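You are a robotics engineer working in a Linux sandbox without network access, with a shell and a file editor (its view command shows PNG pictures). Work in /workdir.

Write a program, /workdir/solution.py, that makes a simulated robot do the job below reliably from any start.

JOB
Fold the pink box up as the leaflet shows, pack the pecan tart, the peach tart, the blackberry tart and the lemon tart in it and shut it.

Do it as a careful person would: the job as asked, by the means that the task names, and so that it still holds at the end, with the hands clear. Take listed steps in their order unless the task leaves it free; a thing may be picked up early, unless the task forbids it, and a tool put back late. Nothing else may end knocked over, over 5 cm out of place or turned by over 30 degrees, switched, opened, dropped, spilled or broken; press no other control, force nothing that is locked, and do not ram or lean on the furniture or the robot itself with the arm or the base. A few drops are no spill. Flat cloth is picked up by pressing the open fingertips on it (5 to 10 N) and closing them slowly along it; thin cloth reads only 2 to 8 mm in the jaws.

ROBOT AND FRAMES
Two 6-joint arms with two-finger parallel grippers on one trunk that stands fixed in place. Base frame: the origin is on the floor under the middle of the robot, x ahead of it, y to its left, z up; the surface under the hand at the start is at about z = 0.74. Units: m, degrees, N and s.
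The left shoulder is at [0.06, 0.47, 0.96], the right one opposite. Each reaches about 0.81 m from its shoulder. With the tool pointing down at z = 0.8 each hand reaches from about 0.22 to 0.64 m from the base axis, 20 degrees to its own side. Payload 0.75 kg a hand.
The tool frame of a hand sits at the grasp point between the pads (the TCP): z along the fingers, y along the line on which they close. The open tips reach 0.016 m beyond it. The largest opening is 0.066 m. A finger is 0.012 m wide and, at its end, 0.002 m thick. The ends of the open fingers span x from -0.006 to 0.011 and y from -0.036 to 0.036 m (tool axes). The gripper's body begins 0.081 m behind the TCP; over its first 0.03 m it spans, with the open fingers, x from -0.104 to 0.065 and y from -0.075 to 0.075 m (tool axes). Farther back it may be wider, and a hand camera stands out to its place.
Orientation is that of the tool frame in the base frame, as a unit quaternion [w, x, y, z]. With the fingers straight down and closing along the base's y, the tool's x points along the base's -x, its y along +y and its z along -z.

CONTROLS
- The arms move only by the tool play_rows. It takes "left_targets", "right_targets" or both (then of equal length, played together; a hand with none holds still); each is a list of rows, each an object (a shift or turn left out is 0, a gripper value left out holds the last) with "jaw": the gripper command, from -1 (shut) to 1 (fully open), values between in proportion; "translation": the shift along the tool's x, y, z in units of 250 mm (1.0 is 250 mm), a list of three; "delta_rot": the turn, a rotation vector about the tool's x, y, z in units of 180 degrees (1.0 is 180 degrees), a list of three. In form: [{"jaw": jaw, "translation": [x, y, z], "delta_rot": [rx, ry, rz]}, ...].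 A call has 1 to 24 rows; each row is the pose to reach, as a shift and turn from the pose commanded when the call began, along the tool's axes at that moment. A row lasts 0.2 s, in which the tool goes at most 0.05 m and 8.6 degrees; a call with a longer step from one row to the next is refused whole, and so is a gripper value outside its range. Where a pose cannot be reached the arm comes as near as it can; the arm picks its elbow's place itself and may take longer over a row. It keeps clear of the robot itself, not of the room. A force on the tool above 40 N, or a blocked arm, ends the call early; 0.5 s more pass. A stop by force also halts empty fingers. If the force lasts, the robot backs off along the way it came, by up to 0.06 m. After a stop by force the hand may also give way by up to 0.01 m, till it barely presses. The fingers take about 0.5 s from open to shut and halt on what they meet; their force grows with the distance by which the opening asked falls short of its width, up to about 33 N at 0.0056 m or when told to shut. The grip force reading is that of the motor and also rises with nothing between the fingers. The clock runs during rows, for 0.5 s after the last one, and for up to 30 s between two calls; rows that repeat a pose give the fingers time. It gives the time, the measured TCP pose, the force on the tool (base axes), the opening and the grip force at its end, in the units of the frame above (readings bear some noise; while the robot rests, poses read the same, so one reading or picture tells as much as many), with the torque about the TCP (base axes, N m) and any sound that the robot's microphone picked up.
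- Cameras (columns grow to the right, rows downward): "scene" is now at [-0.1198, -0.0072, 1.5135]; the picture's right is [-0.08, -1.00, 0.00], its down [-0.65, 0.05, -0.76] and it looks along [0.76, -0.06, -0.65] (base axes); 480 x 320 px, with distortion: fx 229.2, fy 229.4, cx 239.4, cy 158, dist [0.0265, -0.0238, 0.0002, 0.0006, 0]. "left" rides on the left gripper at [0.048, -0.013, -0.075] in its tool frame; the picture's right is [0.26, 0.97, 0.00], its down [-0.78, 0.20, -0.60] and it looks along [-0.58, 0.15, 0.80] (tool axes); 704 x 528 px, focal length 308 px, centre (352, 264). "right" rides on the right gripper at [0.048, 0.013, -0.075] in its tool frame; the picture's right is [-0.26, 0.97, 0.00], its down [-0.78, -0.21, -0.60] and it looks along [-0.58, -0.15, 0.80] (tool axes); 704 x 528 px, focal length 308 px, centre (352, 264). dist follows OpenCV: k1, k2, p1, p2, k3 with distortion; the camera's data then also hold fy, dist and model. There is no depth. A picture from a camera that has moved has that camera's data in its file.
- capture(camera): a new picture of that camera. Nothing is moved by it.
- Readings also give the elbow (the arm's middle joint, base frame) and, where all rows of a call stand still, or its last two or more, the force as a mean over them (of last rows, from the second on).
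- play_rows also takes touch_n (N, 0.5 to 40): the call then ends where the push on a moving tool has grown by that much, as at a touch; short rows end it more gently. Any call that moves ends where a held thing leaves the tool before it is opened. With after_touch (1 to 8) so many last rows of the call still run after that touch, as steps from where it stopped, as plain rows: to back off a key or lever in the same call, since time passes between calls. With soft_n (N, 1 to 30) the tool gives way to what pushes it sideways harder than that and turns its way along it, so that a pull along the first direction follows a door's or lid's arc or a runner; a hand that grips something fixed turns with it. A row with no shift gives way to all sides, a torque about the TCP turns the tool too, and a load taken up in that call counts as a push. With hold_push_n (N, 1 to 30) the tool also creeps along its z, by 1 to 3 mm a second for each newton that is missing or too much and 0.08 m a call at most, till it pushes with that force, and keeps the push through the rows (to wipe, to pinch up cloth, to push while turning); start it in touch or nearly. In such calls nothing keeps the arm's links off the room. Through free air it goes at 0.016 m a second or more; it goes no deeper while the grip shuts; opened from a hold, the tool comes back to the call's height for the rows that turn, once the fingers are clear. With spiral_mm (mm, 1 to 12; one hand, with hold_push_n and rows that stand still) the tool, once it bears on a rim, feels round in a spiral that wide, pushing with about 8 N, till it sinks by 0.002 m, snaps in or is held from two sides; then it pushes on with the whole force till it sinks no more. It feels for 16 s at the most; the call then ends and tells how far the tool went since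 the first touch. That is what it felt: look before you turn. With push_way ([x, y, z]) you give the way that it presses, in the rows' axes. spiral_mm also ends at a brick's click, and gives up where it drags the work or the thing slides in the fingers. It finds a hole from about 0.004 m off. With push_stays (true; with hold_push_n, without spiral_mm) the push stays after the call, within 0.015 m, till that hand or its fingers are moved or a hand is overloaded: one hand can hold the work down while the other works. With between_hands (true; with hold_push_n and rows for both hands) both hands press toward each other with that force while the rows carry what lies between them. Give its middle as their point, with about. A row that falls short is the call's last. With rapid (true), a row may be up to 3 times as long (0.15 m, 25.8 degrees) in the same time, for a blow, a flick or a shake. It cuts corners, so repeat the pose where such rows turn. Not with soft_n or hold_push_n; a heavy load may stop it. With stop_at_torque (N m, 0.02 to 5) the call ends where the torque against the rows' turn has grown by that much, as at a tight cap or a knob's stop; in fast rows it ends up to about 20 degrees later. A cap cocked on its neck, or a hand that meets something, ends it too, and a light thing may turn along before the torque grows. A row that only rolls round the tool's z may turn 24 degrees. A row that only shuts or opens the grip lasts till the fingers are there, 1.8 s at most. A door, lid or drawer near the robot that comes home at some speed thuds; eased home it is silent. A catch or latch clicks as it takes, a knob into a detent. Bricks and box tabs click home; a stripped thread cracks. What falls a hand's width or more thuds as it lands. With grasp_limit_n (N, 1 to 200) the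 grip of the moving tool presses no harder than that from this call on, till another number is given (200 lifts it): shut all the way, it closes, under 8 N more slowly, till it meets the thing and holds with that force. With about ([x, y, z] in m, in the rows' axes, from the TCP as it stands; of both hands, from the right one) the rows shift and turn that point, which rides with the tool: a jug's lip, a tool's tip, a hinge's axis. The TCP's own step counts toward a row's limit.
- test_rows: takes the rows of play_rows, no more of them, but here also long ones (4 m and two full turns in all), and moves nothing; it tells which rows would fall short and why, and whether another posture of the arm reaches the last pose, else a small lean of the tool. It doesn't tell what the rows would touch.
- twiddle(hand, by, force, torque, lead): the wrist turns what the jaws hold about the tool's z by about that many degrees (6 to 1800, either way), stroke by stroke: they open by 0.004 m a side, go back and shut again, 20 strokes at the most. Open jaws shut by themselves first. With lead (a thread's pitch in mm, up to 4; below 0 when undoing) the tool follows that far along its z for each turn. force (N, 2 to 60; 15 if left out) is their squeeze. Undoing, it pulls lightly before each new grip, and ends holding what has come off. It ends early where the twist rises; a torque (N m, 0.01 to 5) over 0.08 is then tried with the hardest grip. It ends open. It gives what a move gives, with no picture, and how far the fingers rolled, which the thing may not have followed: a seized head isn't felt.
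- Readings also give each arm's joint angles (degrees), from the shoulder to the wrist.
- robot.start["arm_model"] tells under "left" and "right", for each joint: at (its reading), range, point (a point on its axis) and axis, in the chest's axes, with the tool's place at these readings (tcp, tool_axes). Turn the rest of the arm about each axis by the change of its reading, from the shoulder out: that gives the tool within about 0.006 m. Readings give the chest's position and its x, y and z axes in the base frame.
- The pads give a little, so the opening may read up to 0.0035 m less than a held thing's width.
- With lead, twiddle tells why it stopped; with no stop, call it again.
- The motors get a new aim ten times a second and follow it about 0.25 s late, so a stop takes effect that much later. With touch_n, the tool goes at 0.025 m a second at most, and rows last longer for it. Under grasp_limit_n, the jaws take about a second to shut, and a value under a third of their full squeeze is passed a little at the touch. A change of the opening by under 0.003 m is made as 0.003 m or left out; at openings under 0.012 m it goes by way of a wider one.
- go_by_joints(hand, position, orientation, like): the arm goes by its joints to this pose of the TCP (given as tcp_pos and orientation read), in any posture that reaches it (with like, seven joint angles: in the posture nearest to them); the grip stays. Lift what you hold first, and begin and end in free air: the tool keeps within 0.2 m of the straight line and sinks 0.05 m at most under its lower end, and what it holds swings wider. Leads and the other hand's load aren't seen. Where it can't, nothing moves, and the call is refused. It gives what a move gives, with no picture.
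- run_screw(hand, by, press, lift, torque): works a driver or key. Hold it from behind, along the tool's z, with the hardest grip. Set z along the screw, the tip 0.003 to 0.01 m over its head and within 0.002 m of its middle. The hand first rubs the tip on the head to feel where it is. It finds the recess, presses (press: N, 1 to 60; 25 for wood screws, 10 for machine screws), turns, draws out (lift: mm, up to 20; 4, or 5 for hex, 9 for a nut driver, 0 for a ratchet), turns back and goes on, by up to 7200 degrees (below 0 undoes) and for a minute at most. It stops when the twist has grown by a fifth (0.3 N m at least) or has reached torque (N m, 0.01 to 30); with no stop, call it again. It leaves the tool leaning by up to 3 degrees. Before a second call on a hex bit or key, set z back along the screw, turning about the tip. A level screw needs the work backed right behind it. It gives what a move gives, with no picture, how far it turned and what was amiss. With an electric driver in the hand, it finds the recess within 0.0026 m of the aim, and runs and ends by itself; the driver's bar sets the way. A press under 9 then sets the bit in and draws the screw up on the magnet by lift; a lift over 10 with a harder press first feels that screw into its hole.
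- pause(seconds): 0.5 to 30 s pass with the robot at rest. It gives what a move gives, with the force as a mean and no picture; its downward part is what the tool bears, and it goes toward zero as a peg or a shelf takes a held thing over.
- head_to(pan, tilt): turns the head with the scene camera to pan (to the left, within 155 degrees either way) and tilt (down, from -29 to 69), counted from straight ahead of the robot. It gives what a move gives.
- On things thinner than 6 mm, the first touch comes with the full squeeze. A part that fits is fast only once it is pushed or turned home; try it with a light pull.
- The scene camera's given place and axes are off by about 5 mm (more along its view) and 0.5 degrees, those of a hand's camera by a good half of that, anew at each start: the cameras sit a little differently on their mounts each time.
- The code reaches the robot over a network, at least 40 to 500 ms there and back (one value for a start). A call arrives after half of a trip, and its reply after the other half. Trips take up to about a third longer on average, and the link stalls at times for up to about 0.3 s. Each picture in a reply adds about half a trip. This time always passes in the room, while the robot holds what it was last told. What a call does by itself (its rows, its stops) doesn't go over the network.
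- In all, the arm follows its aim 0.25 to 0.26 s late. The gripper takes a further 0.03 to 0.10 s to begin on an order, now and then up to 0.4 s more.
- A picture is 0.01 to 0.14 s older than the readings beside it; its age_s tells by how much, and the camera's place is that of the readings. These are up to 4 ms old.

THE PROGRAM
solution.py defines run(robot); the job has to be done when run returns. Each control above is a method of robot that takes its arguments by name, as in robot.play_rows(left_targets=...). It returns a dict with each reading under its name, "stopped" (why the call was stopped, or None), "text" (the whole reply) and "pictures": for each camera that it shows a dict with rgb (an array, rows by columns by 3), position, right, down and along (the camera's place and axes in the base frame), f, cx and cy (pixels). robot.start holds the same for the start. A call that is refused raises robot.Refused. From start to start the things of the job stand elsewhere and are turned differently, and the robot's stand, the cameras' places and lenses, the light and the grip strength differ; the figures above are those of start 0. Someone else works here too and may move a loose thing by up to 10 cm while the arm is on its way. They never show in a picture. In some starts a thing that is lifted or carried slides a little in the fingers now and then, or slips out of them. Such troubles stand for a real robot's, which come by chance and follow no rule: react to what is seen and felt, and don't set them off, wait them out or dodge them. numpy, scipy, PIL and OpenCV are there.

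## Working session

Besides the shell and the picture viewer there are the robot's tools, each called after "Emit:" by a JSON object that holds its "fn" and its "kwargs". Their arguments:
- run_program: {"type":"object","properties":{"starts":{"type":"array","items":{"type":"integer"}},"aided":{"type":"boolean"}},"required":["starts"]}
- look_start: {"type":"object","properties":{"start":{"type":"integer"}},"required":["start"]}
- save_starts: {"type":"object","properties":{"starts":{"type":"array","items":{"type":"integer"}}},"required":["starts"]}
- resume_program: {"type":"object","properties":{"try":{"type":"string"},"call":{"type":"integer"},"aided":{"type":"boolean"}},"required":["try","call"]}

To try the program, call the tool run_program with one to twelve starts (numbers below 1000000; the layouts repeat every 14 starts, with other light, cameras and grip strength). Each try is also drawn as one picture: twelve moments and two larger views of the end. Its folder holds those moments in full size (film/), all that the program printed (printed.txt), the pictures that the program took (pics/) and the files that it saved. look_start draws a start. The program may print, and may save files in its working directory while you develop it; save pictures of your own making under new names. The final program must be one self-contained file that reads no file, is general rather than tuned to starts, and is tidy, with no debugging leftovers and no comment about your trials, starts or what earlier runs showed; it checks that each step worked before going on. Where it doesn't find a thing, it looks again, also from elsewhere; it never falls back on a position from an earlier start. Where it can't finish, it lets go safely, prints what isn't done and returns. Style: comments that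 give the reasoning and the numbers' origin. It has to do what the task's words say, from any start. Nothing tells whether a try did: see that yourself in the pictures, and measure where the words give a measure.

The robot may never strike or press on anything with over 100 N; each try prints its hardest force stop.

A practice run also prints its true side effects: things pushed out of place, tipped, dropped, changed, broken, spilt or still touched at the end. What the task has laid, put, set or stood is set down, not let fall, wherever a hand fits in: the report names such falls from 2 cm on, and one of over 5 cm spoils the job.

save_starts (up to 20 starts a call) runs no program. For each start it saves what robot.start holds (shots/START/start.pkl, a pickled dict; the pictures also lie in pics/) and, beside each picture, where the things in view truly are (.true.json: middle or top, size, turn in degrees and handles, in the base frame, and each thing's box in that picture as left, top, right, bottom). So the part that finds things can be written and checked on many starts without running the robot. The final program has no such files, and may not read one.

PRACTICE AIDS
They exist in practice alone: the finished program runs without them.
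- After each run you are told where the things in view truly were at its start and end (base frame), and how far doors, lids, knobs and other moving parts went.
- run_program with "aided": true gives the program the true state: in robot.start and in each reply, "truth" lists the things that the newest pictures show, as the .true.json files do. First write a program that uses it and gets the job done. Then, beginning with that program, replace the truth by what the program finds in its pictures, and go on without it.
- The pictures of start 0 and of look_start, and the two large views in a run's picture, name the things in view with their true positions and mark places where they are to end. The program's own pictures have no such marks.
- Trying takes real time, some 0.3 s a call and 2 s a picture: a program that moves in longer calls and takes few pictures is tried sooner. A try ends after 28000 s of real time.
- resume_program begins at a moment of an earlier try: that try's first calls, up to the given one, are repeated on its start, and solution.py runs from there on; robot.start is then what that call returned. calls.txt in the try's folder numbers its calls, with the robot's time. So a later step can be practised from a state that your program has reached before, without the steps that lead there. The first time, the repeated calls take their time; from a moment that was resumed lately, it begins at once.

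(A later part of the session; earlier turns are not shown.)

View /workdir/dbg/a.png

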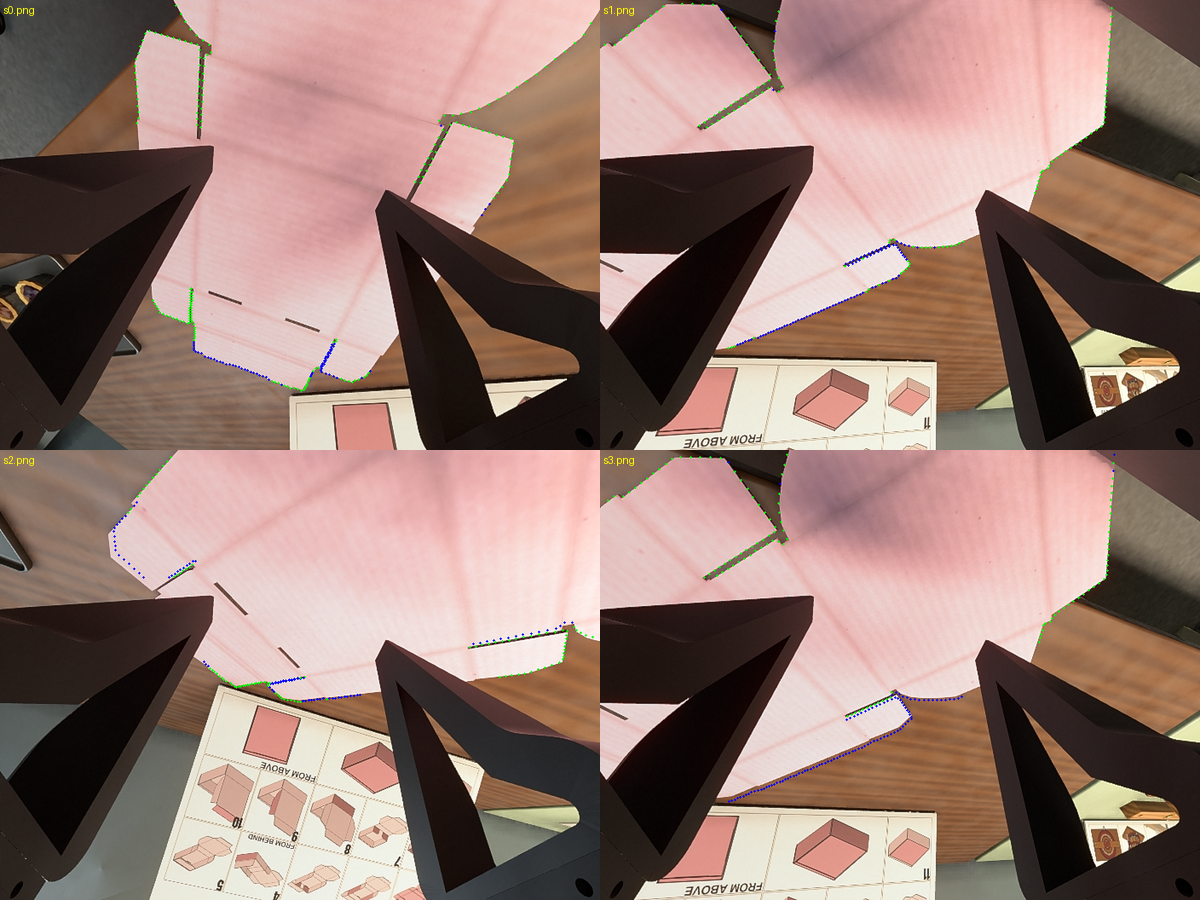

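```bash
cd /workdir; ls; wc -l p*.py; cat mk.sh; cat p4_vis.py
```

```text
L.py
__pycache__
cal.pkl
dbg
dbgv.py
dev1.py
dev2.py
dry.py
e1.py
e2.py
e3.py
e4.py
e5.py
ed.py
fin.py
kin0.py
klib.py
lg.sh
lib0.py
mk.sh
mont.py
off.py
ol.py
old
p0_head.py
p1_core.py
p3_box.py
p4_vis.py
p4b_scene.py
p4c_tarts.py
p5_eyes.py
p6_steps.py
p7_run.py
pics
pl.py
rect.py
runs
sc.py
shots
sm.sh
solution.py
start0
t1.py
t10.py
t11.py
t12.py
t13.py
t14.py
t15.py
t16.py
t17.py
t18.py
t19.py
t2.py
t20.py
t21.py
t22.py
t23.py
t24.py
t25.py
t26.py
t27.py
t3.py
t4.py
t5.py
t6.py
t7.py
t8.py
t9.py
t9b.py
vis0.py
     9 p0_head.py
   435 p1_core.py
   106 p3_box.py
   338 p4_vis.py
   112 p4b_scene.py
    61 p4c_tarts.py
   268 p5_eyes.py
   816 p6_steps.py
    14 p7_run.py
    18 pl.py
  2177 total
cat p1_core.py p3_box.py p4_vis.py p4b_scene.py p4c_tarts.py p5_eyes.py p6_steps.py dbgv.py dev2.py $1 > solution.py; python3 -m py_compile solution.py


# ---------------------------------------------------------------- pictures

# Where the open fingers stand in the left camera's picture; the right one's is its mirror image.
FINGER_PIXELS = [[(0, 150), (255, 150), (262, 205), (150, 400), (110, 528), (0, 528)],
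                 [(435, 205), (470, 205), (704, 335), (704, 528), (440, 528), (425, 260)]]


class View:
    """A picture with its camera's place (t) and axes (R) in the base frame."""

    def __init__(self, picture, hand=None):
        self.rgb = picture["rgb"]
        self.focal = vec(picture["f"], picture.get("fy", picture["f"]))
        self.centre = vec(picture["cx"], picture["cy"])
        self.dist = np.array(picture["dist"], float) if "dist" in picture else None
        u, _, v = np.linalg.svd(np.stack([picture["right"], picture["down"], picture["along"]], 1))
        self.R, self.t = u @ v, np.array(picture["position"], float)
        self.slack = vec(0.008, 0.008, 0.008, 0.012, 0.012, 0.012)   # doubt about t (m) and R (rad)
        self.smooth = cv2.GaussianBlur(self.rgb.astype("f4"), (0, 0), 0.7)
        red, green, blue = np.moveaxis(np.log(self.smooth + 12), 2, 0)
        # Differences of logarithms don't change with the light: about 0.15 on the card and 0 on
        # wood, paper and the card's grey cut edge.
        self.pink = (red + blue) / 2 - green
        # Where red reaches the top of its range the card washes out to white, and still counts as pink.
        washed = np.minimum((self.smooth[..., 0] - 238) / 12, (self.smooth[..., 2] - 150) / 30)
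        self.pink = np.maximum(self.pink, 0.1 * np.minimum(washed, 1))
        self.light = np.log(self.smooth @ vec(0.4, 0.1, 0.5).astype("f4") + 25)
        self.clear = np.ones(self.rgb.shape[:2], "u1")
        if hand:
            cv2.fillPoly(self.clear, [np.array(p, "i4") for p in FINGER_PIXELS], 0)
            self.clear = np.ascontiguousarray(self.clear[:, ::-1] if hand == "right" else self.clear)

    def project(self, points, shift=np.zeros(6)):
        """Pixel coordinates (array indices) and depth, with the camera moved by shift."""
        c = (points - self.t - shift[:3]) @ (rot(shift[3:]) @ self.R)
        xy = c[:, :2] / np.maximum(c[:, 2:], 1e-3)
        if self.dist is not None:
            r2 = np.minimum((xy ** 2).sum(1, keepdims=True), 2)
            xy = xy * (1 + self.dist[0] * r2 + self.dist[1] * r2 ** 2)
        return xy * self.focal + self.centre - 0.5, c[:, 2]

    def placed(self, t, R):
        twin = copy.copy(self)
        twin.t, twin.R = t, R
        return twin

    def shifted(self, shift):
        return self.placed(self.t + shift[:3], rot(shift[3:]) @ self.R)

    def sample(self, layer, pixels):
        return map_coordinates(layer, [pixels[..., 1], pixels[..., 0]], order=1, mode="nearest")

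    def shows(self, pixels, depth):
        height, width = self.clear.shape
        inside = (depth > 0.03) & (pixels > 4).all(1) & (pixels < [width - 5, height - 5]).all(1)
        index = np.where(inside[:, None], pixels, 0).astype(int)
        return inside & (self.clear[index[:, 1], index[:, 0]] > 0)


def _edge_samples():
    """Points every 4 mm round all panels: panel, place, way along, and the crease there, if any."""
    rows = []
    creases = {name: PANELS[name][1][:2] for name in CREASES}
    for index, (name, (_, outline)) in enumerate(PANELS.items()):
        own = [c for c in CREASES if name in (c, PANELS[c][0])]
        for a, b in zip(outline, np.roll(outline, -1, 0)):
            count = int(np.linalg.norm(b - a) / 0.004)
            for p in a + (b - a) * (np.arange(count)[:, None] + 0.5) / max(count, 1):
                crease = -1
                for c in own:
                    start, end = creases[c]
                    f = np.clip((p - start) @ (end - start) / ((end - start) @ (end - start)), 0, 1)
                    if np.linalg.norm(start + f * (end - start) - p) < 0.001:
                        crease = CREASES.index(c)
                rows.append([index, crease, *p, 0, *unit(b - a), 0])
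    rows = np.array(rows)
    return rows[:, 0].astype(int), rows[:, 1].astype(int), rows[:, 2:5], rows[:, 5:8]


EDGE_PANEL, EDGE_CREASE, EDGE_PLACE, EDGE_ALONG = _edge_samples()
HULLS = [cv2.convexHull(outline.astype("f4"))[:, 0].astype(float) for _, outline in PANELS.values()]


def panel_frames(box):
    frames = box.frames()
    return np.array([frames[name][0] for name in PANELS]), np.array([frames[name][1] for name in PANELS])


def hidden(points, eye, Rs, ts, own=-1):
    """Which points lie behind a panel other than their own."""
    covered = np.zeros(len(points), bool)
    for index, hull in enumerate(HULLS):
        a, b = (points - ts[index]) @ Rs[index], (eye - ts[index]) @ Rs[index]
        top = np.sign(b[2]) * CARD / 2
        crosses = (own != index) & ((a[:, 2] - top) * np.sign(b[2]) < -0.0008)
        if crosses.any():
            a = a[crosses]
            hit = (a + (b - a) * ((top - a[:, 2]) / (b[2] - a[:, 2] + 1e-12))[:, None])[:, None, :2] - hull
            side = np.roll(hull, -1, 0) - hull
            inside = (side[:, 0] * hit[..., 1] - side[:, 1] * hit[..., 0]) / np.linalg.norm(side, axis=1)
            covered[crosses] |= inside.min(1) > -0.0005
    return covered


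class Outline:
    """The edges of the box's faces that a view should show, and where the picture has them."""

    def __init__(self, view, box, panels=None):
        self.view = view
        Rs, ts = panel_frames(box)
        fold = np.r_[[box.angle[name] for name in CREASES], 0][EDGE_CREASE]
        keep = (EDGE_CREASE < 0) | (fold > 40)          # a crease shows only once it is well folded
        if panels is not None:
            keep &= np.isin(EDGE_PANEL, [list(PANELS).index(name) for name in panels])
        panel, along, fold = EDGE_PANEL[keep], EDGE_ALONG[keep], fold[keep]
        R, t = Rs[panel], ts[panel]
        outward = np.cross(along, Z)
        sight = view.t - np.einsum("nij,nj->ni", R, EDGE_PLACE[keep]) - t
        facing = (sight * R[:, :, 2]).sum(1) / np.linalg.norm(sight, axis=1)
        face = np.sign(facing)[:, None]
        # At a crease the inner faces meet short of it, and the outer ones go round it.
        mitre = np.minimum(np.tan(np.radians(fold / 2)), np.where(facing > 0, 3, 0.5))[:, None]
        place = EDGE_PLACE[keep] + CARD / 2 * face * (Z - mitre * outward)
        points = np.einsum("nij,nj->ni", R, place) + t
        pixels, depth = view.project(points)
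        tangent = view.project(points + 1e-4 * np.einsum("nij,nj->ni", R, along))[0] - pixels
        across = view.project(points + 1e-4 * np.einsum("nij,nj->ni", R, outward))[0] - pixels
        normal = tangent[:, ::-1] * [1, -1] / (np.linalg.norm(tangent, axis=1, keepdims=True) + 1e-12)
        normal *= np.sign((normal * across).sum(1))[:, None]
        # Inside a fold there is no edge to see, and a face seen edge-on is too narrow.
        seen = view.shows(pixels, depth) & (abs(facing) > 0.15) & ((fold == 0) | (facing < 0))
        seen[seen] = ~hidden(points[seen], view.t, Rs, ts, panel[seen])
        self.panel, self.place, self.pixels, self.normal = panel[seen], place[seen], pixels[seen], normal[seen]
        # A crease is rounded, and a face that hangs over lies in deep shade.
        self.weight = (np.where(fold == 0, 1.0, 0.3) * np.where(face[:, 0] * R[:, 2, 2] < -0.1, 0.3, 1))[seen]

    def search(self, reach):
        """Within reach pixels across each edge: where the pink face ends, and how clearly (0 to 1)."""
        view = self.view
        stride = 0.5 if reach < 10 else 1.0
        offsets = np.arange(-reach - 3, reach + 3.01, stride)
        line = self.pixels[:, None] + self.normal[:, None] * offsets[:, None]
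        pink, light = view.sample(view.pink, line), view.sample(view.light, line)
        one, n = int(1 / stride), len(offsets) - int(6 / stride)
        pink, light = ([layer[:, k * one:k * one + n] for k in range(7)] for layer in (pink, light))
        inner = (pink[0] + pink[1]) / 2
        fade = (pink[1] + pink[2] - pink[4] - pink[5]) / 2
        step = light[2] - light[4]
        strength = np.maximum(fade, 0) / 0.12 + np.minimum(abs(step), 1.2) / 0.5
        # The face must be pink and lit; black beyond it is a finger, not the card's end.
        strength *= np.clip((inner - 0.03) / 0.04, 0, 1) * (light[1] > np.log(58))
        strength *= np.where((light[6] < np.log(52)) & (light[1] > np.log(100)), 0.2, 1)
        offsets = offsets[3 * one:3 * one + n]
        best = np.clip((strength * np.exp(-0.5 * (offsets / (0.9 * reach)) ** 2)).argmax(1), 1, n - 2)
        a, b, c = (strength[np.arange(len(best)), best + k] for k in (-1, 0, 1))
        found = offsets[best] + stride * np.clip(0.5 * (a - c) / np.minimum(a - 2 * b + c, -1e-6), -1, 1)
        self.target = self.pixels + self.normal * found[:, None]
        self.clarity = np.clip((b - 0.2) / 0.5, 0, 1) * (b >= np.maximum(a, c) * 0.9)
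        return self

    def misfit(self, frames, shift):
        Rs, ts = frames
        points = np.einsum("nij,nj->ni", Rs[self.panel], self.place) + ts[self.panel]
        return ((self.view.project(points, shift)[0] - self.target) * self.normal).sum(1)


def support(views, box, panels=None, reach=2.0):
    """How many of the edge points that should show are found, and how many should show."""
    outlines = [Outline(view, box, panels).search(reach) for view in views]
    return sum(o.clarity @ o.weight for o in outlines), sum(o.weight.sum() for o in outlines)


def borne_out(views, box, panels, least, share=0.6):
    found, due = support(views, box, panels)
    return found > max(least, share * due)


def changed(box, changes):
    """The box with x, y, yaw and crease angles changed by the given amounts."""
    moved = box.copy(**{k: getattr(box, k) + v for k, v in changes.items() if k not in CREASES})
    return moved.folded({k: box.angle[k] + v for k, v in changes.items() if k in CREASES})


def linearise(outlines, box, doubt):
    """The misfits, and how they change per spread of each unknown: the box's, then the cameras'."""
    def misfits(frames, shifts):
        return np.concatenate([o.misfit(frames, s) for o, s in zip(outlines, shifts)])

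    frames, still = panel_frames(box), np.zeros((len(outlines), 6))
    slack = np.concatenate([o.view.slack for o in outlines])
    misfit = misfits(frames, still)
    columns = [misfits(panel_frames(changed(box, {k: 1e-3 * v})), still) for k, v in doubt.items()]
    columns += [misfits(frames, d.reshape(-1, 6)) for d in 1e-3 * np.diag(slack)]
    return misfit, (np.array(columns) - misfit).T / 1e-3


def refine(views, box, doubt, reaches=(12, 8, 5, 3, 2, 2), panels=None):
    """Fits the box, and small shifts of the cameras, to the edges.

    doubt gives the prior spread of what may change: "x" and "y" in m, "yaw" and creases in
    degrees. Returns the box, the shifted views and the spread that is left.
    """
    count = len(doubt)
    spread = np.r_[list(doubt.values()), np.concatenate([view.slack for view in views])]

    def state(x):
        shifts = (x * spread)[count:].reshape(-1, 6)
        return changed(box, dict(zip(doubt, x * spread))), [v.shifted(s) for v, s in zip(views, shifts)]

    x = np.zeros(len(spread))
    for reach in reaches:
        current, shifted = state(x)
        outlines = [Outline(view, current, panels).search(reach) for view in shifted]
        trust = np.concatenate([o.clarity * o.weight for o in outlines])
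        misfit, J = linearise(outlines, current, doubt)
        scale, change = max(0.8, 0.3 * reach), np.zeros_like(x)
        for wide in (2, 2, 1, 1, 1, 1):
            # Neighbouring points err together, so each counts as a third of a measurement.
            w = trust / (1 + ((misfit + J @ change) / (wide * scale)) ** 2) ** 2 / scale ** 2 / 3
            A = J.T @ (J * w[:, None]) + np.eye(len(x))
            change = -np.linalg.solve(A, J.T @ (w * misfit) + x)
        x = x + change
    return (*state(x), dict(zip(doubt, np.sqrt(np.diag(np.linalg.inv(A))) * spread)))


def promise(view, box, doubt):
    """How much a picture from this view would tell about the unknowns (log of the gain)."""
    outline = Outline(view, box)
    outline.target = outline.pixels
    _, J = linearise([outline], box, doubt)
    A = J.T @ (J * outline.weight[:, None]) / 3 + np.eye(J.shape[1])
    return -0.5 * np.log(np.diag(np.linalg.inv(A))[:len(doubt)]).sum()


def carried_by(name):
    """A panel and all that hang on it."""
    return [name] + [c for child in CREASES if PANELS[child][0] == name for c in carried_by(child)]


def merit(views, box, panels=None, reach=2.0):
    """Edges found count for a guess, and edges missed count half as much against it."""
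    found, due = support(views, box, panels, reach)
    return found - 0.35 * due


def best_fit(fits):
    return max(fits, key=lambda fit: merit(fit[1], fit[0]))


def scan(views, box, name):
    """The crease's angles that the edges bear out best; no crease stays beyond 100 degrees by itself."""
    angles = np.arange(-15, 100, 3.0)
    score = np.array([merit(views, box.folded({name: a}), carried_by(name), 5.0) for a in angles])
    peaks = [k for k in np.argsort(-score) if score[k] >= score[max(k - 2, 0):k + 3].max()]
    return angles[peaks[:2]]


POSE_DOUBT = {"x": 0.01, "y": 0.01, "yaw": 3.0}


def fit_place(views, box, panels):
    """Fits the box's place by these panels. A place some centimetres off needs strong evidence."""
    def fit(shift):
        return refine(views, changed(box, dict(zip("xy", shift))), POSE_DOUBT, (35, 25, 16, 10, 6, 4, 3), panels)

    near = fit((0, 0))
    if borne_out(near[1], near[0], panels, 25):
        return near
    far = best_fit([fit(shift) for shift in (*0.03 * CIRCLE[::6], *0.06 * CIRCLE[::3])])
    return far if borne_out(far[1], far[0], panels, 80, 0.75) else near


def measure(views, box, creases):
    """Fits the box's place and the named creases, which may be far from what was expected."""
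    def likely(fit):
        # A flap that shows only one edge fits two angles alike; then the nearer one is taken.
        return merit(fit[1], fit[0]) - 0.2 * sum(abs(fit[0].angle[name] - box.angle[name]) for name in creases)

    loose = [panel for name in creases for panel in carried_by(name)]
    # Any flap that stands up may have been nudged by a few degrees.
    raised = {name: 4.0 for name in CREASES if box.middle(name)[2] > TABLE + CARD}
    doubt = {**POSE_DOUBT, **raised, **dict.fromkeys(creases, 10.0)}
    fits = [refine(views, box, doubt, (25, 16, 10, 6, 4, 3, 2, 2))]
    placed, shifted, _ = fit_place(views, box, [panel for panel in PANELS if panel not in loose])
    fits.append(refine(views, placed, doubt, (8, 5, 3, 2, 2)))
    for name in creases:
        start = placed.folded(max(fits, key=likely)[0].angle)
        fits += [refine(views, start.folded({name: angle}), doubt, (8, 5, 3, 2, 2))
                 for angle in scan(shifted, start, name)]
    return max(fits, key=likely)


# ---------------------------------------------------------------- calibration

# Outline points of the two open fingertips in the left camera's picture, and the tips' corners.
TIP_PIXELS = {-1: [(190, 173.5), (249.2, 170.2), (248.4, 199.6), (198.3, 289.5)],
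              1: [(500, 245.3), (452.2, 219.1), (439.8, 242.7), (448.5, 289.5)]}
TIP_CORNERS = np.array([TIP + (x * 0.00515, side * OPENING / 2, 0) for side in (-1, 1) for x in (1, -1)])


def fit_camera(view, box):
    """The view moved to where it was taken from, which may be 12 degrees from where that is read."""
    fits = []
    for spin in sorted(product((0, -0.1, 0.1), repeat=3), key=np.linalg.norm):
        fits.append(refine([view.shifted(vec(0, 0, 0, *spin))], box, {}, (30, 30, 20, 12, 8, 5, 3, 3, 2, 2)))
        if borne_out(fits[-1][1], box, None, 100, 0.88):
            break
    return best_fit(fits)[1][0]


def tip_corners(view, hand):
    """The four corners of the dark fingertips in a picture, each where two fitted lines cross."""
    value = view.smooth.max(2)
    shifts = np.mgrid[-30:31, -30:31].reshape(2, -1).T
    corners = []
    for side in (-1, 1):
        shape = np.array(TIP_PIXELS[side if hand == "left" else -side]) - 0.5
        if hand == "right":
            shape[:, 0] = view.rgb.shape[1] - 1 - shape[:, 0]
        points = np.array([np.linspace(a + 0.12 * (b - a), b - 0.12 * (b - a), 20)
                           for a, b in zip(shape, shape[1:])])
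        normals = np.array([unit((b - a)[::-1] * [1, -1]) for a, b in zip(shape, shape[1:])])[:, None]
        normals *= np.sign((normals * (points[:, :1] - shape.mean(0))).sum(2, keepdims=True))
        tries = points + shifts[:, None, None]
        contrast = np.log((view.sample(value, tries + 2.5 * normals) + 8)
                          / (view.sample(value, tries - 2.5 * normals) + 8))
        points = points + shifts[np.minimum(contrast, 0.6).sum((1, 2)).argmax()]
        offsets = np.arange(-5, 5.01, 0.25)
        rise = np.diff(view.sample(value, points[:, :, None] + normals[:, :, None] * offsets[:, None]))
        rise = np.maximum(rise, 0) ** 3 + 1e-9
        points = points + normals * ((rise * (offsets[:-1] + 0.125)).sum(2) / rise.sum(2))[..., None]
        fits = [cv2.fitLine(p.astype("f4"), cv2.DIST_WELSCH, 0.5, 0.01, 0.01).ravel().astype(float)
                for p in points]
        lines = [np.cross([x, y, 1], [x + dx, y + dy, 1]) for dx, dy, x, y in fits]
        corners += [c[:2] / c[2] for c in (np.cross(lines[0], lines[1]), np.cross(lines[1], lines[2]))]
    return np.array(corners)
```

```bash
cd /workdir; cat p6_steps.py
```

```text
# ---------------------------------------------------------------- folding

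# At this tilt the outer fingertip grazes the table when the inner one is on the 3 mm card.
LEVEL = -2.4
SIDES, WINGS = ["side+", "side-"], ["wing+", "wing-"]
# Places for the floor's middle: where the left hand reaches all flaps, where both hands reach the
# box, and where the right hand reaches into all of it.
ONE_HAND, TWO_HANDS, PACKING = (0.43, 0.21), (0.43, 0.04), (0.42, -0.04)
RELEASE = 0.058                                # an opening that clears a tart's rim by 3.5 mm a side
GRIPPED = 0.034                                # jaws on a tart's cup read 41 to 45 mm
RAISED = 40                                    # from here on a pad slides on a flap's edge
RAKE_TILT = 28                                 # so far the hand can rock with the opposite flap upright
UPRIGHT = 86                                   # a side wall whose ears swing clear of the floor


# The stroke for the front wall: the inner fingertip's y and z (mm, box axes), the hand's lean
# toward the front (degrees) and the jaws' span (mm). It scoops up the inner wall's edge, goes
# round the front wall's crease and ends with the inner wall level over the box.
FRONT_UP = [(-205, 40, 30, 0), (-200, 5, 30, 0), (-185, 5, 30, 0), (-183, 16, 30, 0),
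            (-179, 26, 30, 0), (-171, 36, 30, 0), (-158, 47, 30, 0), (-142, 61, 30, 0), (-124, 75, 30, 20),
            (-103, 83, 30, 45), (-81, 86, 30, 66), (-60, 83, 30, 66), (-43, 77, 30, 66), (-38, 67, 25, 66),
            (-37, 58, 20, 66), (-37, 52, 15, 64)]
# Then round the inner wall's crease, 41 mm from it, while the outer finger backs the front wall.
FRONT_DOWN = [(-34, 53, 10, 49), (-35, 43, 3, 48), (-38, 35, 0, 45), (-42, 28, -2, 41), (-47, 22, -4, 36),
              (-53, 17, -5, 30), (-57, 12, -5, 26)]
# How the creases stand once the inner wall's tabs are in their slots.
LOCKED = {"front wall": 90, "wall top": 81, "inner wall": 99, "side+": 90, "side-": 90,
          "front ear+": 90, "front ear-": 90}
# The fingertip's y, z and lean for shutting. As a stop for the box the hand leans out of the flap's
# way. Then, with its far side upright, it pushes the flap in. It goes level, since a push from above
# would only lower the lid, and 10 mm over the wall, since the flap presses it down by 5.
TUCK = [(-83, 42, 50), (-115, 60, 50), (-115, 64, 25), (-70, 64, 25)]


def set_angle(most):
    """Where a crease comes to rest after being bent to most degrees."""
    return max(0.6 * (most - 10), 0)


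def bend_for(rest):
    return rest / 0.6 + 10


def leaning(way, lean, roll):
    """A hand whose body leans by lean degrees toward way; at roll 0 its fingers close along way."""
    return hand_axes(-sin(lean) * way - cos(lean) * Z, way) @ turn(Z, roll)


def against(point, normal, R, depth=0.0):
    """Where the tip is when the last depth of the shut fingers touches the plane through point."""
    return point - normal * (finger_points(0, (0, depth)) @ R.T @ normal).min()


def backed(pose, distance):
    return pose[0] - distance * pose[1][:, 2], pose[1]


class Job:
    def __init__(self, robot):
        self.rig = Rig(robot)
        self.eyes = Eyes(self.rig)
        self.left, self.right = self.rig.arms

    @property
    def box(self):
        return self.eyes.box

    def expect(self, angles):
        self.eyes.box = self.box.folded(angles)

    def plan(self, arms, path, other=None, things=None):
        """Picks arm, camera side and lean about the closing line for the poses path(twist)."""
        options = []
        for rank, arm in enumerate(arms):
            for flip in (0, 180):
                for lean in range(-30, 31, 5):
                    twist = turn(Z, flip) @ turn(Y, lean)
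                    poses = path(twist)
                    q = arm.ik(*poses[0])
                    if q is not None:
                        cost = 0.2 * abs(lean) + 3 * rank + 0.3 * abs(q[5] - arm.q[5])
                        options.append((cost, arm, poses, (arm, twist)))
        return self.rig.choose(options, other and other.outline(other.q), things)

    def pressed(self, name, share=1.0):
        """The box when a finger beside this flap has taken it that share of the way down to the table.

        Once the back wall is creased the lid stands off the table. Pressed down, it makes the
        light box rear up behind it, which does no harm.
        """
        return self.box.folded({crease: (1 - share) * self.box.angle[crease] for crease in ("back wall", "lid")
                                if name not in SIDES})

    def pin(self, name, offset, share=1.0):
        """Where the inner fingertip stands so that the outer one clears the flap's edge by 4.5 mm."""
        middle, out, along, up = self.pressed(name, share).crease(name)
        inset = min(OPENING - 0.0045 - self.box.edge(name)[0], reach_of(name) + 0.003 - 0.006 * (name in SIDES))
        # A wing's straight edge lies 16 mm nearer to the lid's end than its crease's middle.
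        offset += 0.016 * (name in WINGS) * np.sign(along @ self.box.axes @ Y)
        return middle + offset * along + CARD / 2 * up - inset * out, out, inset

    @staticmethod
    def rocked(pin, out, twist, tilt, span, lift=0.0):
        """The pose with the inner fingertip on pin, and the outer one raised by rocking over it."""
        R = hand_axes(sin(tilt) * out - cos(tilt) * Z, out) @ twist
        corner = TIP_HALF * abs(R[2, 0])       # a hand that leans stands on a corner of its tip
        return pin + span / 2 * (cos(tilt) * out + sin(tilt) * Z) + (lift + corner) * Z, R

    def plan_rock(self, arms, name, offset, tilts):
        """Arm and twist for rocking beside a flap by the first of the tilts that there is room for."""
        pin, out, _ = self.pin(name, offset)
        for tilt in tilts:
            envelope = ((-3, OPENING, 0.07), (-3, OPENING), (tilt / 2, 0.055), (tilt, 0.05), (tilt, 0.035))
            with suppress(Trouble):
                return *self.plan(arms, lambda twist: [self.rocked(pin, out, twist, *step) for step in envelope],
                                  things=self.eyes.things(self.pressed(name))), tilt
        raise Trouble("no way to reach the %s" % name)

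    def straddle(self, arms, name, offset, tilts):
        """Brings the open hand over a flap and measures the flap from there; returns the plan for rocking."""
        creases = [name]
        for _ in range(4):
            # Folding shifts the box by some millimetres each time.
            if name in SIDES and np.hypot(self.box.x - ONE_HAND[0], self.box.y - ONE_HAND[1]) > 0.04:
                self.drag(self.left, *ONE_HAND)
            elif name not in SIDES:
                self.carry(*TWO_HANDS, within=0.04)
            pin, out, _ = self.pin(name, offset)
            arm, twist, tilt = self.plan_rock(arms, name, offset, tilts)
            self.rig.park(self.rig.other(arm))
            self.rig.travel(arm, *self.rocked(self.pin(name, offset, 0)[0], out, twist, -3, OPENING, 0.065), OPENING)
            if not self.eyes.glance(arm, creases):
                # A flap that stands upright shows edge-on from here, so it is measured from aside.
                self.eyes.look(arm, creases)
                creases = []
            elif np.linalg.norm(self.pin(name, offset)[0] - pin) < 0.025:
                return arm, twist, tilt
        raise Trouble("the %s keeps moving away" % name)

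    def touch_down(self, arm, twist, name, offset, tilt, press, squeeze):
        """Pins the card to the table beside a flap's crease; returns the way back up."""
        rig, out = self.rig, self.pin(name, offset)[1]
        stages = [(0, 0.055), (0, 0.006)] + [(share, 0.006) for share in (0.25, 0.5, 0.75, 1) if name not in SIDES]
        ways = [Way(*self.rocked(self.pin(name, offset, share)[0], out, twist, tilt, OPENING, lift))
                for share, lift in stages]
        rig.move(arm, *ways, grasp_limit_n=squeeze)
        rig.settle(arm)
        rig.move(arm, Way(ways[-1].p - 0.006 * Z), Way(), Way(push=-press * Z), step=0.003)
        return ways[::-1]

    def pinch(self, arm, twist, most, name, offset):
        """Raises a flap that lies flat, or nearly so.

        The inner fingertip presses the card down beside the crease, and the outer pad squeezes the
        flap's edge and takes it up by friction as the hand rocks over the inner tip.
        """
        rig = self.rig
        pin, out, inset = self.pin(name, offset)
        length, rise = np.linalg.norm(self.box.edge(name)), self.box.edge(name)[1]
        # The inner tip slides under about 0.6 of the press. So the squeeze is light, and the arm
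        # adds to it on the outer pad's side. A raised flap needs less, as the squeeze lifts it too.
        flat = rise < 0.006
        squeeze, push = 9 if flat else 7, -19 * Z - 1.5 * out
        retreat = self.touch_down(arm, twist, name, offset, LEVEL if flat else 0, 19, squeeze)
        # Once the edge slides on the pad, shutting jaws fold the flap right over. The lid's flap
        # must not go past 118 degrees, which it reaches at an opening of 25 mm.
        narrowest = 0.025 if name == "flap" else 0
        least = 0.75 * (inset + length) if flat else max(0.5 * length, narrowest + 0.002)
        reached, tilt = 0, 0
        # Rock slowly at first: the outer tip can slide up to the edge only once the table
        # bears little of it, and must be there before it has risen by the card's thickness.
        rig.move(arm, *[Way(*self.rocked(pin, out, twist, lead, OPENING - 0.0045), narrowest, push)
                        for lead in np.r_[[LEVEL] * 5, np.linspace(LEVEL, 0, 12)] * flat])
        self.note("pinch", arm)
        for goal in np.linspace(0, most, 5)[1:]:
            span = rig.gap(arm)
            if span < least:                   # the edge has slid on the pad, or off it
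                break
            # Rock about the inner tip where it now is.
            pin = pin + out * (out @ (rig.where(arm)[0] - pin) - span / 2 * cos(tilt))
            # Rocking can add to the press, and at a reading of 40 N the robot stops.
            push = push + max(rig.force(arm) - 24, 0) * Z
            # Half of the press's part along the tilted jaws adds to the squeeze.
            rig.move(arm, *[Way(*self.rocked(pin, out, twist, lead, span - 0.0002 * (lead - tilt)), push=push)
                            for lead in np.linspace(tilt, goal, 5)[1:]],
                     grasp_limit_n=float(max(2, squeeze - 19 / 2 * sin(tilt))))
            self.note("t%d" % goal, arm)
            tilt, reached = goal, np.degrees(np.arcsin(rise / length)) + 1.2 * tilt
        # A crease takes its set slowly. Then the hand rocks back, still pinning the card, as the jaws open.
        span = rig.gap(arm)
        pin = pin + out * (out @ (rig.where(arm)[0] - pin) - span / 2 * cos(tilt))
        push = min(push[2] + max(rig.force(arm) - 12, 11), -3) * Z
        rig.move(arm, *[Way()] * (6 if reached > 30 and span > least else 0), Way(push=push), Way())
        if not flat:
            reached = tilt + np.degrees(np.arccos(np.clip((span - inset * cos(tilt)) / length, -0.5, 1)))
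        spans = np.linspace(span, OPENING, 8)
        rig.move(arm, *[Way(*self.rocked(pin, out, twist, lead, width), width)
                        for lead, width in zip(np.linspace(tilt, 5, 8)[1:], spans[1:])],
                 Way(push=0 * Z), *retreat)
        self.expect({name: max(self.box.angle[name], set_angle(reached))})

    def rake(self, arm, twist, name, most, press):
        """Bends a raised flap over to most degrees, or as far toward that as the jaws' span allows.

        The inner fingertip pins the card, and the outer one goes over the crease on an arc: high
        enough for a good lever, and well below the flap's edge.
        """
        rig = self.rig
        pin, out, inset = self.pin(name, 0)
        length = reach_of(name)
        # Tilt buys lever, until the gripper's rail nears the opposite side wall or wing.
        things = self.eyes.things(self.pressed(name))
        limit = max([RAKE_TILT] + [tilt for tilt in (32, 36, 40) if rig.margin(
            arm, [self.rocked(pin, out, twist, tilt, span) for span in (0.02, 0.045)], things=things) > 11])
        ways = []
        for fold in np.r_[np.arange(30, most, 8.0), most] - 3:     # the card's thickness adds 3 degrees
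            radius = min(length - 0.014, np.sqrt(OPENING ** 2 - (inset * sin(fold)) ** 2) - inset * cos(fold),
                         inset * sin(limit) / max(sin(fold - limit), 0.1))
            tip = vec(inset + radius * cos(fold), radius * sin(fold))
            tilt, span = np.degrees(np.arctan2(tip[1], tip[0])), min(np.linalg.norm(tip), OPENING)
            # The flap's edge must stay 2 mm short of the inner pad.
            if inset * cos(tilt) + length * cos(fold + 3 - tilt) < 0.002:
                break
            ways.append(Way(*self.rocked(pin, out, twist, tilt, span), span))
            reached = fold + 3
        retreat = self.touch_down(arm, twist, name, 0, 0, press, 200)
        rig.move(arm, Way(push=-press * Z - 2 * out), *ways, *[Way()] * 10, step=0.002, turn_step=2.5)
        self.note("most %d inset %d limit %d" % (reached, inset * 1000, limit), arm)
        # The jaws act sooner than the arm does, so only a slow stroke keeps the inner tip in place.
        rig.move(arm, Way(push=-8 * Z), *ways[::-1], step=0.002)
        rig.move(arm, Way(*self.rocked(pin, out, twist, 0, OPENING), OPENING, 0 * Z), *retreat)
        self.expect({name: max(self.box.angle[name], set_angle(reached))})
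        if reached > 140:
            # From 135 degrees on, a side's ears bear on the card beside it and bend back.
            self.expect(dict.fromkeys(carried_by(name)[1:], -10.0))

    def prise(self, arms, name):
        """Creases a flap that lies on the table until it stays up far enough to be raked."""
        if self.box.angle[name] > RAISED + 5:
            return
        for offset in (0, 0.015, -0.015) * 4:
            plan = self.straddle(arms, name, offset, (42, 35, RAKE_TILT))
            if self.box.angle[name] > RAISED:
                return
            try:
                self.pinch(*plan, name, offset)
            except Stopped:
                self.let_go(plan[0])
        raise Trouble("the %s doesn't come up" % name)

    def stand_up(self, arms, name, goal, good, least):
        """Rakes a flap, aiming at goal degrees, until it stays at good; from the fourth stroke on least will do."""
        extra, press = 0, 17
        for enough in [good] * 3 + [least] * 3:
            arm, twist, _ = self.straddle(arms, name, 0, [RAKE_TILT])
            # A stroke that starts from far below is cut short by the jaws' span, and tells nothing about the aim.
            telling = self.box.angle[name] > goal - 25
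            try:
                self.rake(arm, twist, name, min(bend_for(goal) + extra, 175), press)
            except Stopped:
                self.let_go(arm)
< truncated lines 264-517 >
...tipped", arm)
        rig.move(arm, *[Way(*pose) for pose in poses[::-1]], turn_step=3)
        self.let_go(arm)
        # The lid's weight takes the back wall some 8 degrees below its set.
        self.expect({"back wall": set_angle(most) - 8})
        self.eyes.look(arm, ["back wall", "lid"])

    # -- packing

    def quarter(self, centre):
        """Which quarter of the box a tart fills properly; None if it is elsewhere."""
        local = ((centre - self.box.point(0, 0.002, 0)) @ self.box.axes)[:2]
        # Nearer to the middle it would crowd the others, and farther out a wing would cut into it.
        return tuple(np.sign(local)) if 0.024 < abs(local).min() and abs(local).max() < 0.04 else None

    def tart_options(self, arm, centre, leans, width, things):
        """Ways to hold a tart at centre, 13 mm over its foot, with the fingers clear of the things."""
        options = []
        for heading, lean in product(range(0, 360, 15), leans):
            R = turn(Z, heading) @ hand_axes(-Z, Y) @ turn(Y, lean)
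            p = centre - 0.0055 * Z + 0.005 * R[:, 2]
            q, room = arm.ik(p, R), hand_room(things, p, R, width) / MM
            if q is not None and room > 1:
                options.append((2 * max(9 - room, 0) + 0.3 * abs(q[5]), arm, [(p + 0.07 * Z, R), (p, R)], (p, R, lean)))
        return options

    def plan_tart(self, arm, centre):
        """How to take a tart, and how to set it into a free quarter of the box."""
        rig, eyes = self.rig, self.eyes
        things = rig.things()
        things = things[(np.linalg.norm(things - centre, axis=1) > 0.028)]
        others = [other for _, other in eyes.tarts if other is not centre]
        slots = [self.box.point(sx * spread, 0.002 + sy * spread, CRUST - TABLE - 0.001)
                 for sx, sy, spread in product((-1, 1), (-1, 1), (0.030, 0.033))
                 if (sx, sy) not in map(self.quarter, others)]
        slots = [slot for slot in slots if all(np.linalg.norm(slot - other) > 0.055 for other in others)]
        width = RELEASE if abs((centre - self.box.point(0, 0, 0)) @ self.box.axes).max() < 0.08 else OPENING
        takes = [(cost + 0.25 * abs(way[2]), *rest, way)
                 for cost, *rest, way in self.tart_options(arm, centre, range(-45, 46, 5), width, things)]
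        for side in (takes, [t for t in takes if t[3][2] > 0], [t for t in takes if t[3][2] < 0]):
            with suppress(Trouble):
                take = rig.choose(side)
                # The tart can swivel between the pads, so the hand may lean a little otherwise at the end.
                puts = [(cost + 0.3 * abs(way[2] - take[2]), *rest, way) for slot in slots for cost, *rest, way
                        in self.tart_options(arm, slot, take[2] + np.arange(-15, 16, 5), RELEASE, things)]
                return take[:2], rig.choose(puts)[:2], width
        raise Trouble("no way to get a tart into the box")

    def move_tart(self, arm, centre):
        rig, eyes = self.rig, self.eyes
        (p, R), put, width = self.plan_tart(arm, centre)
        rig.travel(arm, p + 0.07 * Z, R, width)
        # Someone may move it until the last moment, so look again twice on the way down.
        for lift in (0.07, 0.026):
            rig.move(arm, Way(p + lift * Z), Way())
            seen = [new for _, new in eyes.spot_tarts(arm, centre, 0.07) if np.linalg.norm(new - centre) < 0.008]
            if not seen:
                rig.move(arm, Way(p + 0.07 * Z))
                return
            p, centre = p + seen[0] - centre, seen[0]
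        rig.settle(arm)
        rig.move(arm, Way(p), Way(), step=0.012)
        # 4 N holds a tart's weight ten times over, and dents come at 7 N.
        rig.move(arm, Way(width=0), *[Way()] * 5, grasp_limit_n=4)
        self.note("took", arm)
        eyes.tarts = [tart for tart in eyes.tarts if tart[1] is not centre]
        lead = R.T @ (rig.where(arm)[0] - p)
        # The tart keeps its place between the pads, wherever the hand came to rest.
        p, R = put[0] + put[1] @ (lead * [1, 0, 1]), put[1]
        for _ in range(3):
            with suppress(Stopped):
                if rig.gap(arm) > GRIPPED:
                    rig.move(arm, Way(vec(*arm.pose()[0][:2], p[2] + 0.06)), step=0.012, carrying=True)
                    rig.travel(arm, p + 0.06 * Z, R, height=0.068, carrying=True)
                    self.note("over", arm)
                if rig.gap(arm) > GRIPPED:
                    rig.move(arm, Way(p + 0.026 * Z), Way(), step=0.012, carrying=True)
                    rig.settle(arm, carrying=True)
                    rig.move(arm, Way(p), Way(), step=0.006, carrying=True)
                    self.note("put", arm)
                break
        # The cup tapers, so the jaws open past its rim before they rise.
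        rig.move(arm, Way(width=RELEASE), *[Way()] * 3, Way(arm.pose()[0] + 0.06 * Z), step=0.012)

    def pack(self):
        """Sets the tarts into the box in the order asked, each in a quarter of its own."""
        eyes, arm, tray = self.eyes, self.right, self.eyes.tray[0]
        self.rig.park(self.left)
        # A tart that was moved or has slipped is looked for on the sheet, on its way, and round about.
        between = (tray + self.box.point(0, 0, 0)) / 2
        places = [tray, between, *(spot + 0.12 * way for spot in (between, tray) for way in (X, -X)), tray - 0.13 * Y]
        for _ in range(14):
            eyes.look(arm)
            eyes.spot_tarts(arm, self.box.point(0, 0, 0), 0.06)
            if len({self.quarter(centre) for _, centre in eyes.tarts} - {None}) == len(TARTS):
                return
            for place in places:
                if len(eyes.tarts) < len(TARTS):
                    eyes.search_tarts(arm, place)
            loose = [tart for tart in eyes.tarts if self.quarter(tart[1]) is None]
            if not loose:
                raise Trouble("a tart is nowhere to be seen")
            self.move_tart(arm, min(loose, key=lambda tart: TARTS.index(tart[0]))[1])
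        raise Trouble("the tarts don't stay where they are set")

    # -- shutting

    def on_lid(self, R, wall, lid):
        """Where the shut fingers bear on the lid's outside, 50 mm from its end, at these angles."""
        back = self.box.axes @ Y
        F, t = self.box.folded({"back wall": wall, "lid": lid}).frames()["lid"]
        end = t + F @ vec(0, PANELS["lid"][1][:, 1].max(), -CARD / 2)
        # While the lid lies flatter than the fingers' upper side, its end rests on that side.
        slope = max(wall + lid, 67)
        down = min(0.052, end[2] - TABLE - 0.01)                   # the fingertips stay off the table
        return against(end - down * (cos(slope) * back + sin(slope) * Z), sin(slope) * back - cos(slope) * Z, R)

    def is_shut(self):
        """A wing or a flap that had stayed outside would hold the lid 15 degrees open or more."""
        return self.box.angle["back wall"] > 82 and self.box.angle["back wall"] + self.box.angle["lid"] > 175

    def shut(self):
        """The left hand pushes the lid over, while the right one backs the box and then tucks the flap in.

        Nothing latches the lid. It is held by the flap, which springs out against the inner wall.
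        """
        rig, pusher, tucker = self.rig, self.left, self.right
        rig.park(tucker)
        self.eyes.look(pusher, ["back wall", "lid"])
        if self.is_shut():
            return
        box, back = self.box, self.box.axes @ Y

        def tucker_poses(twist):
            poses = [(self.box.point(0, y * MM, z * MM), leaning(-back, lean, 0) @ twist) for y, z, lean in TUCK]
            return [(against(p, -back, R) + TIP_HALF * abs(R[2, 0]) * Z, R) for p, R in poses]

        twist = self.plan([tucker], tucker_poses)[1]
        # The back wall has the longer lever, so it comes up first, as the wings need to pass the ears.
        angles = [(wall, max(wall - 30, 0) / 8) for wall in np.linspace(min(box.angle["back wall"], 30) - 6, 90, 8)]
        angles += [(90, lid) for lid in (20, 30, 40, 50, 60, 70, 79, 90)]
        options = []
        for lean, roll in product((42, 38, 34), (90, 270)):
            R = leaning(back, lean, roll)
            poses = [(self.on_lid(R, *pair), R) for pair in angles]
            if R[2, 0] > 0:                    # the smaller camera faces the lid
                options.append((42 - lean, pusher, poses, poses))
        *swing, ajar, home = rig.choose(options, things=np.zeros((0, 3)))

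        rig.travel(pusher, swing[0][0] + 0.07 * back + 0.03 * Z, swing[0][1], 0)
        # Each hand goes by its own camera, and the two differ by some millimetres.
        self.approach(tucker, tucker_poses(twist)[1], 0, within=0.012)
        stop, aside, ready, tuck = tucker_poses(twist)
        rig.move(tucker, Way(stop[0] - 0.004 * back), Way())
        rig.settle(tucker)
        rig.move(tucker, Way(*stop), Way())
        self.eyes.lid_loose = True
        rig.move(pusher, Way(swing[0][0] + 0.02 * back), *[Way(*pose) for pose in swing], Way(), step=0.008)
        self.note("swung", pusher)
        rig.move(tucker, Way(*aside))
        for lift in (0, 0.004, 0.008):
            rig.move(tucker, Way(ready[0] + lift * Z, ready[1], push=0 * Z), Way())
            rig.move(tucker, Way(tuck[0] + lift * Z, push=2 * back), Way(), Way(), step=0.004)
            self.note("tucked", tucker)
            tucked = (rig.where(tucker)[0] - tuck[0]) @ back > -0.005
            if tucked:
                rig.move(pusher, Way(*ajar), Way(), step=0.006)
                self.note("ajar", pusher)
                break
        rig.move(tucker, Way(push=0 * Z), Way(*backed(ready, 0.01)), Way(*backed(ready, 0.06)))
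        if tucked:
            rig.move(pusher, Way(*home, push=-2 * Z), Way(push=-back - 7 * Z), *[Way()] * 5, step=0.006)
            self.note("home", pusher)
        # The finger leaves the way it came, so that a lid that springs up follows it gently.
        rig.move(pusher, Way(push=0 * Z), *[Way(*pose) for pose in swing[:4:-1]], Way(*backed(swing[5], 0.04)))
        self.expect({"back wall": 89, "lid": 92, "flap": 88, "back ear+": 90, "back ear-": 90})
        rig.park(pusher)
        self.eyes.look(tucker, distances=(0.28,) * 4)
        if not self.is_shut():
            raise Trouble("the lid doesn't stay shut")

    # -- the steps of the job; each goes by what was last measured, so it can be taken again

    def get_bearings(self):
        for arm in self.rig.arms:
            self.rig.anchor(arm)
        self.eyes.find_things()
        self.eyes.calibrate()

    def raise_sides(self):
        arms = [self.left]
        for name in SIDES:
            self.prise(arms, name)
        for name in SIDES:
            # Under 81 degrees, a side holds its ear so high that the front wall can't roll over it.
            if self.box.angle[name] < 84:
                self.stand_up(arms, name, goal=92, good=84, least=81)

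    def turn_in_front_ears(self):
        self.carry(*TWO_HANDS)
        for sign in "-+":
            if self.box.angle["front ear" + sign] < 78:
                self.rig.park(self.right)
                self.hold_side(self.left, "side" + sign)
                self.turn_in_ear(self.right, "front ear" + sign, goal=86, good=83)
                self.let_go(self.left)

    def lock_front(self):
        if not self.eyes.locked:
            self.turn_in_front_ears()
            self.roll_front(self.right, self.left)

    def turn_in_back_ears(self):
        for sign in "+-":
            if self.box.angle["back ear" + sign] < 78:
                # The right hand still has the front wall, unless it was taken away after a mishap.
                if not self.at_work(self.right):
                    self.carry(*TWO_HANDS)
                    self.rig.park(self.left)
                    self.hold_side(self.right, "side-", 90, -0.04)
                self.turn_in_ear(self.left, "back ear" + sign, goal=88, good=80)
        if self.at_work(self.right):
            self.let_go(self.right)

    def raise_back(self):
        self.carry(*TWO_HANDS)
        self.tip_back(self.left, 88)

    def fold_lid_flaps(self):
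        arms = [self.left]
        for name in WINGS:
            self.prise(arms, name)
        for _ in range(4):
            # A wing finds its way past the side wall only from 85 degrees on. The flap is
            # left well short of square, so that it will press on the inner wall.
            for name in WINGS:
                if self.box.angle[name] < 87:
                    self.stand_up(arms, name, goal=92, good=87, least=87)
            self.prise(arms, "flap")
            if self.box.angle["flap"] < 58:
                self.stand_up(arms, "flap", goal=65, good=60, least=58)
            self.eyes.look(self.left, WINGS)
            if min(self.box.angle[name] for name in WINGS) >= 87:
                return
        raise Trouble("the wings don't stay up")

    def prop_lid(self):
        """Leaves the lid standing off the table, so that a finger can get behind it."""
        if self.box.angle["back wall"] < 18:
            self.carry(*TWO_HANDS)
            self.tip_back(self.left, 70)
        self.rig.park(self.left)
        self.eyes.tarts = []
        self.eyes.search_tarts(self.right, self.eyes.tray[0])
        self.carry(*PACKING)

    def recover(self):
        """Frees both hands, and measures the box afresh."""
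        self.withdraw()
        if self.eyes.slack[self.left] is FINE_SLACK:
            self.eyes.review(self.left)

    def withdraw(self):
        for arm in self.rig.arms:
            with suppress(Trouble):
                if self.at_work(arm):
                    self.let_go(arm)
        for arm in self.rig.arms:
            with suppress(Trouble):
                self.rig.park(arm)

    def attempt(self, step):
        """Takes a step up to four times. A box that has only shifted counts as a fifth of a failure."""
        patience, lost = 20, False
        while True:
            try:
                if lost:
                    self.recover()
                return step()
            except Trouble as trouble:
                lost = not isinstance(trouble, Moved)
                patience -= 5 if lost else 1
                self.note(trouble)
                if patience <= 0:
                    raise

    def steps(self):
        return [("find the things", self.get_bearings),
                ("raise the sides", self.raise_sides),
                ("turn in the front ears", self.turn_in_front_ears),
                ("lock the front wall", self.lock_front),
                ("turn in the back ears", self.turn_in_back_ears),
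                ("raise the back wall", self.raise_back),
                ("fold the lid's wings and flap", self.fold_lid_flaps),
                ("set the box ready for packing", self.prop_lid),
                ("pack the tarts", self.pack),
                ("shut the lid", self.shut)]

    def note(self, *words):
        pass
```

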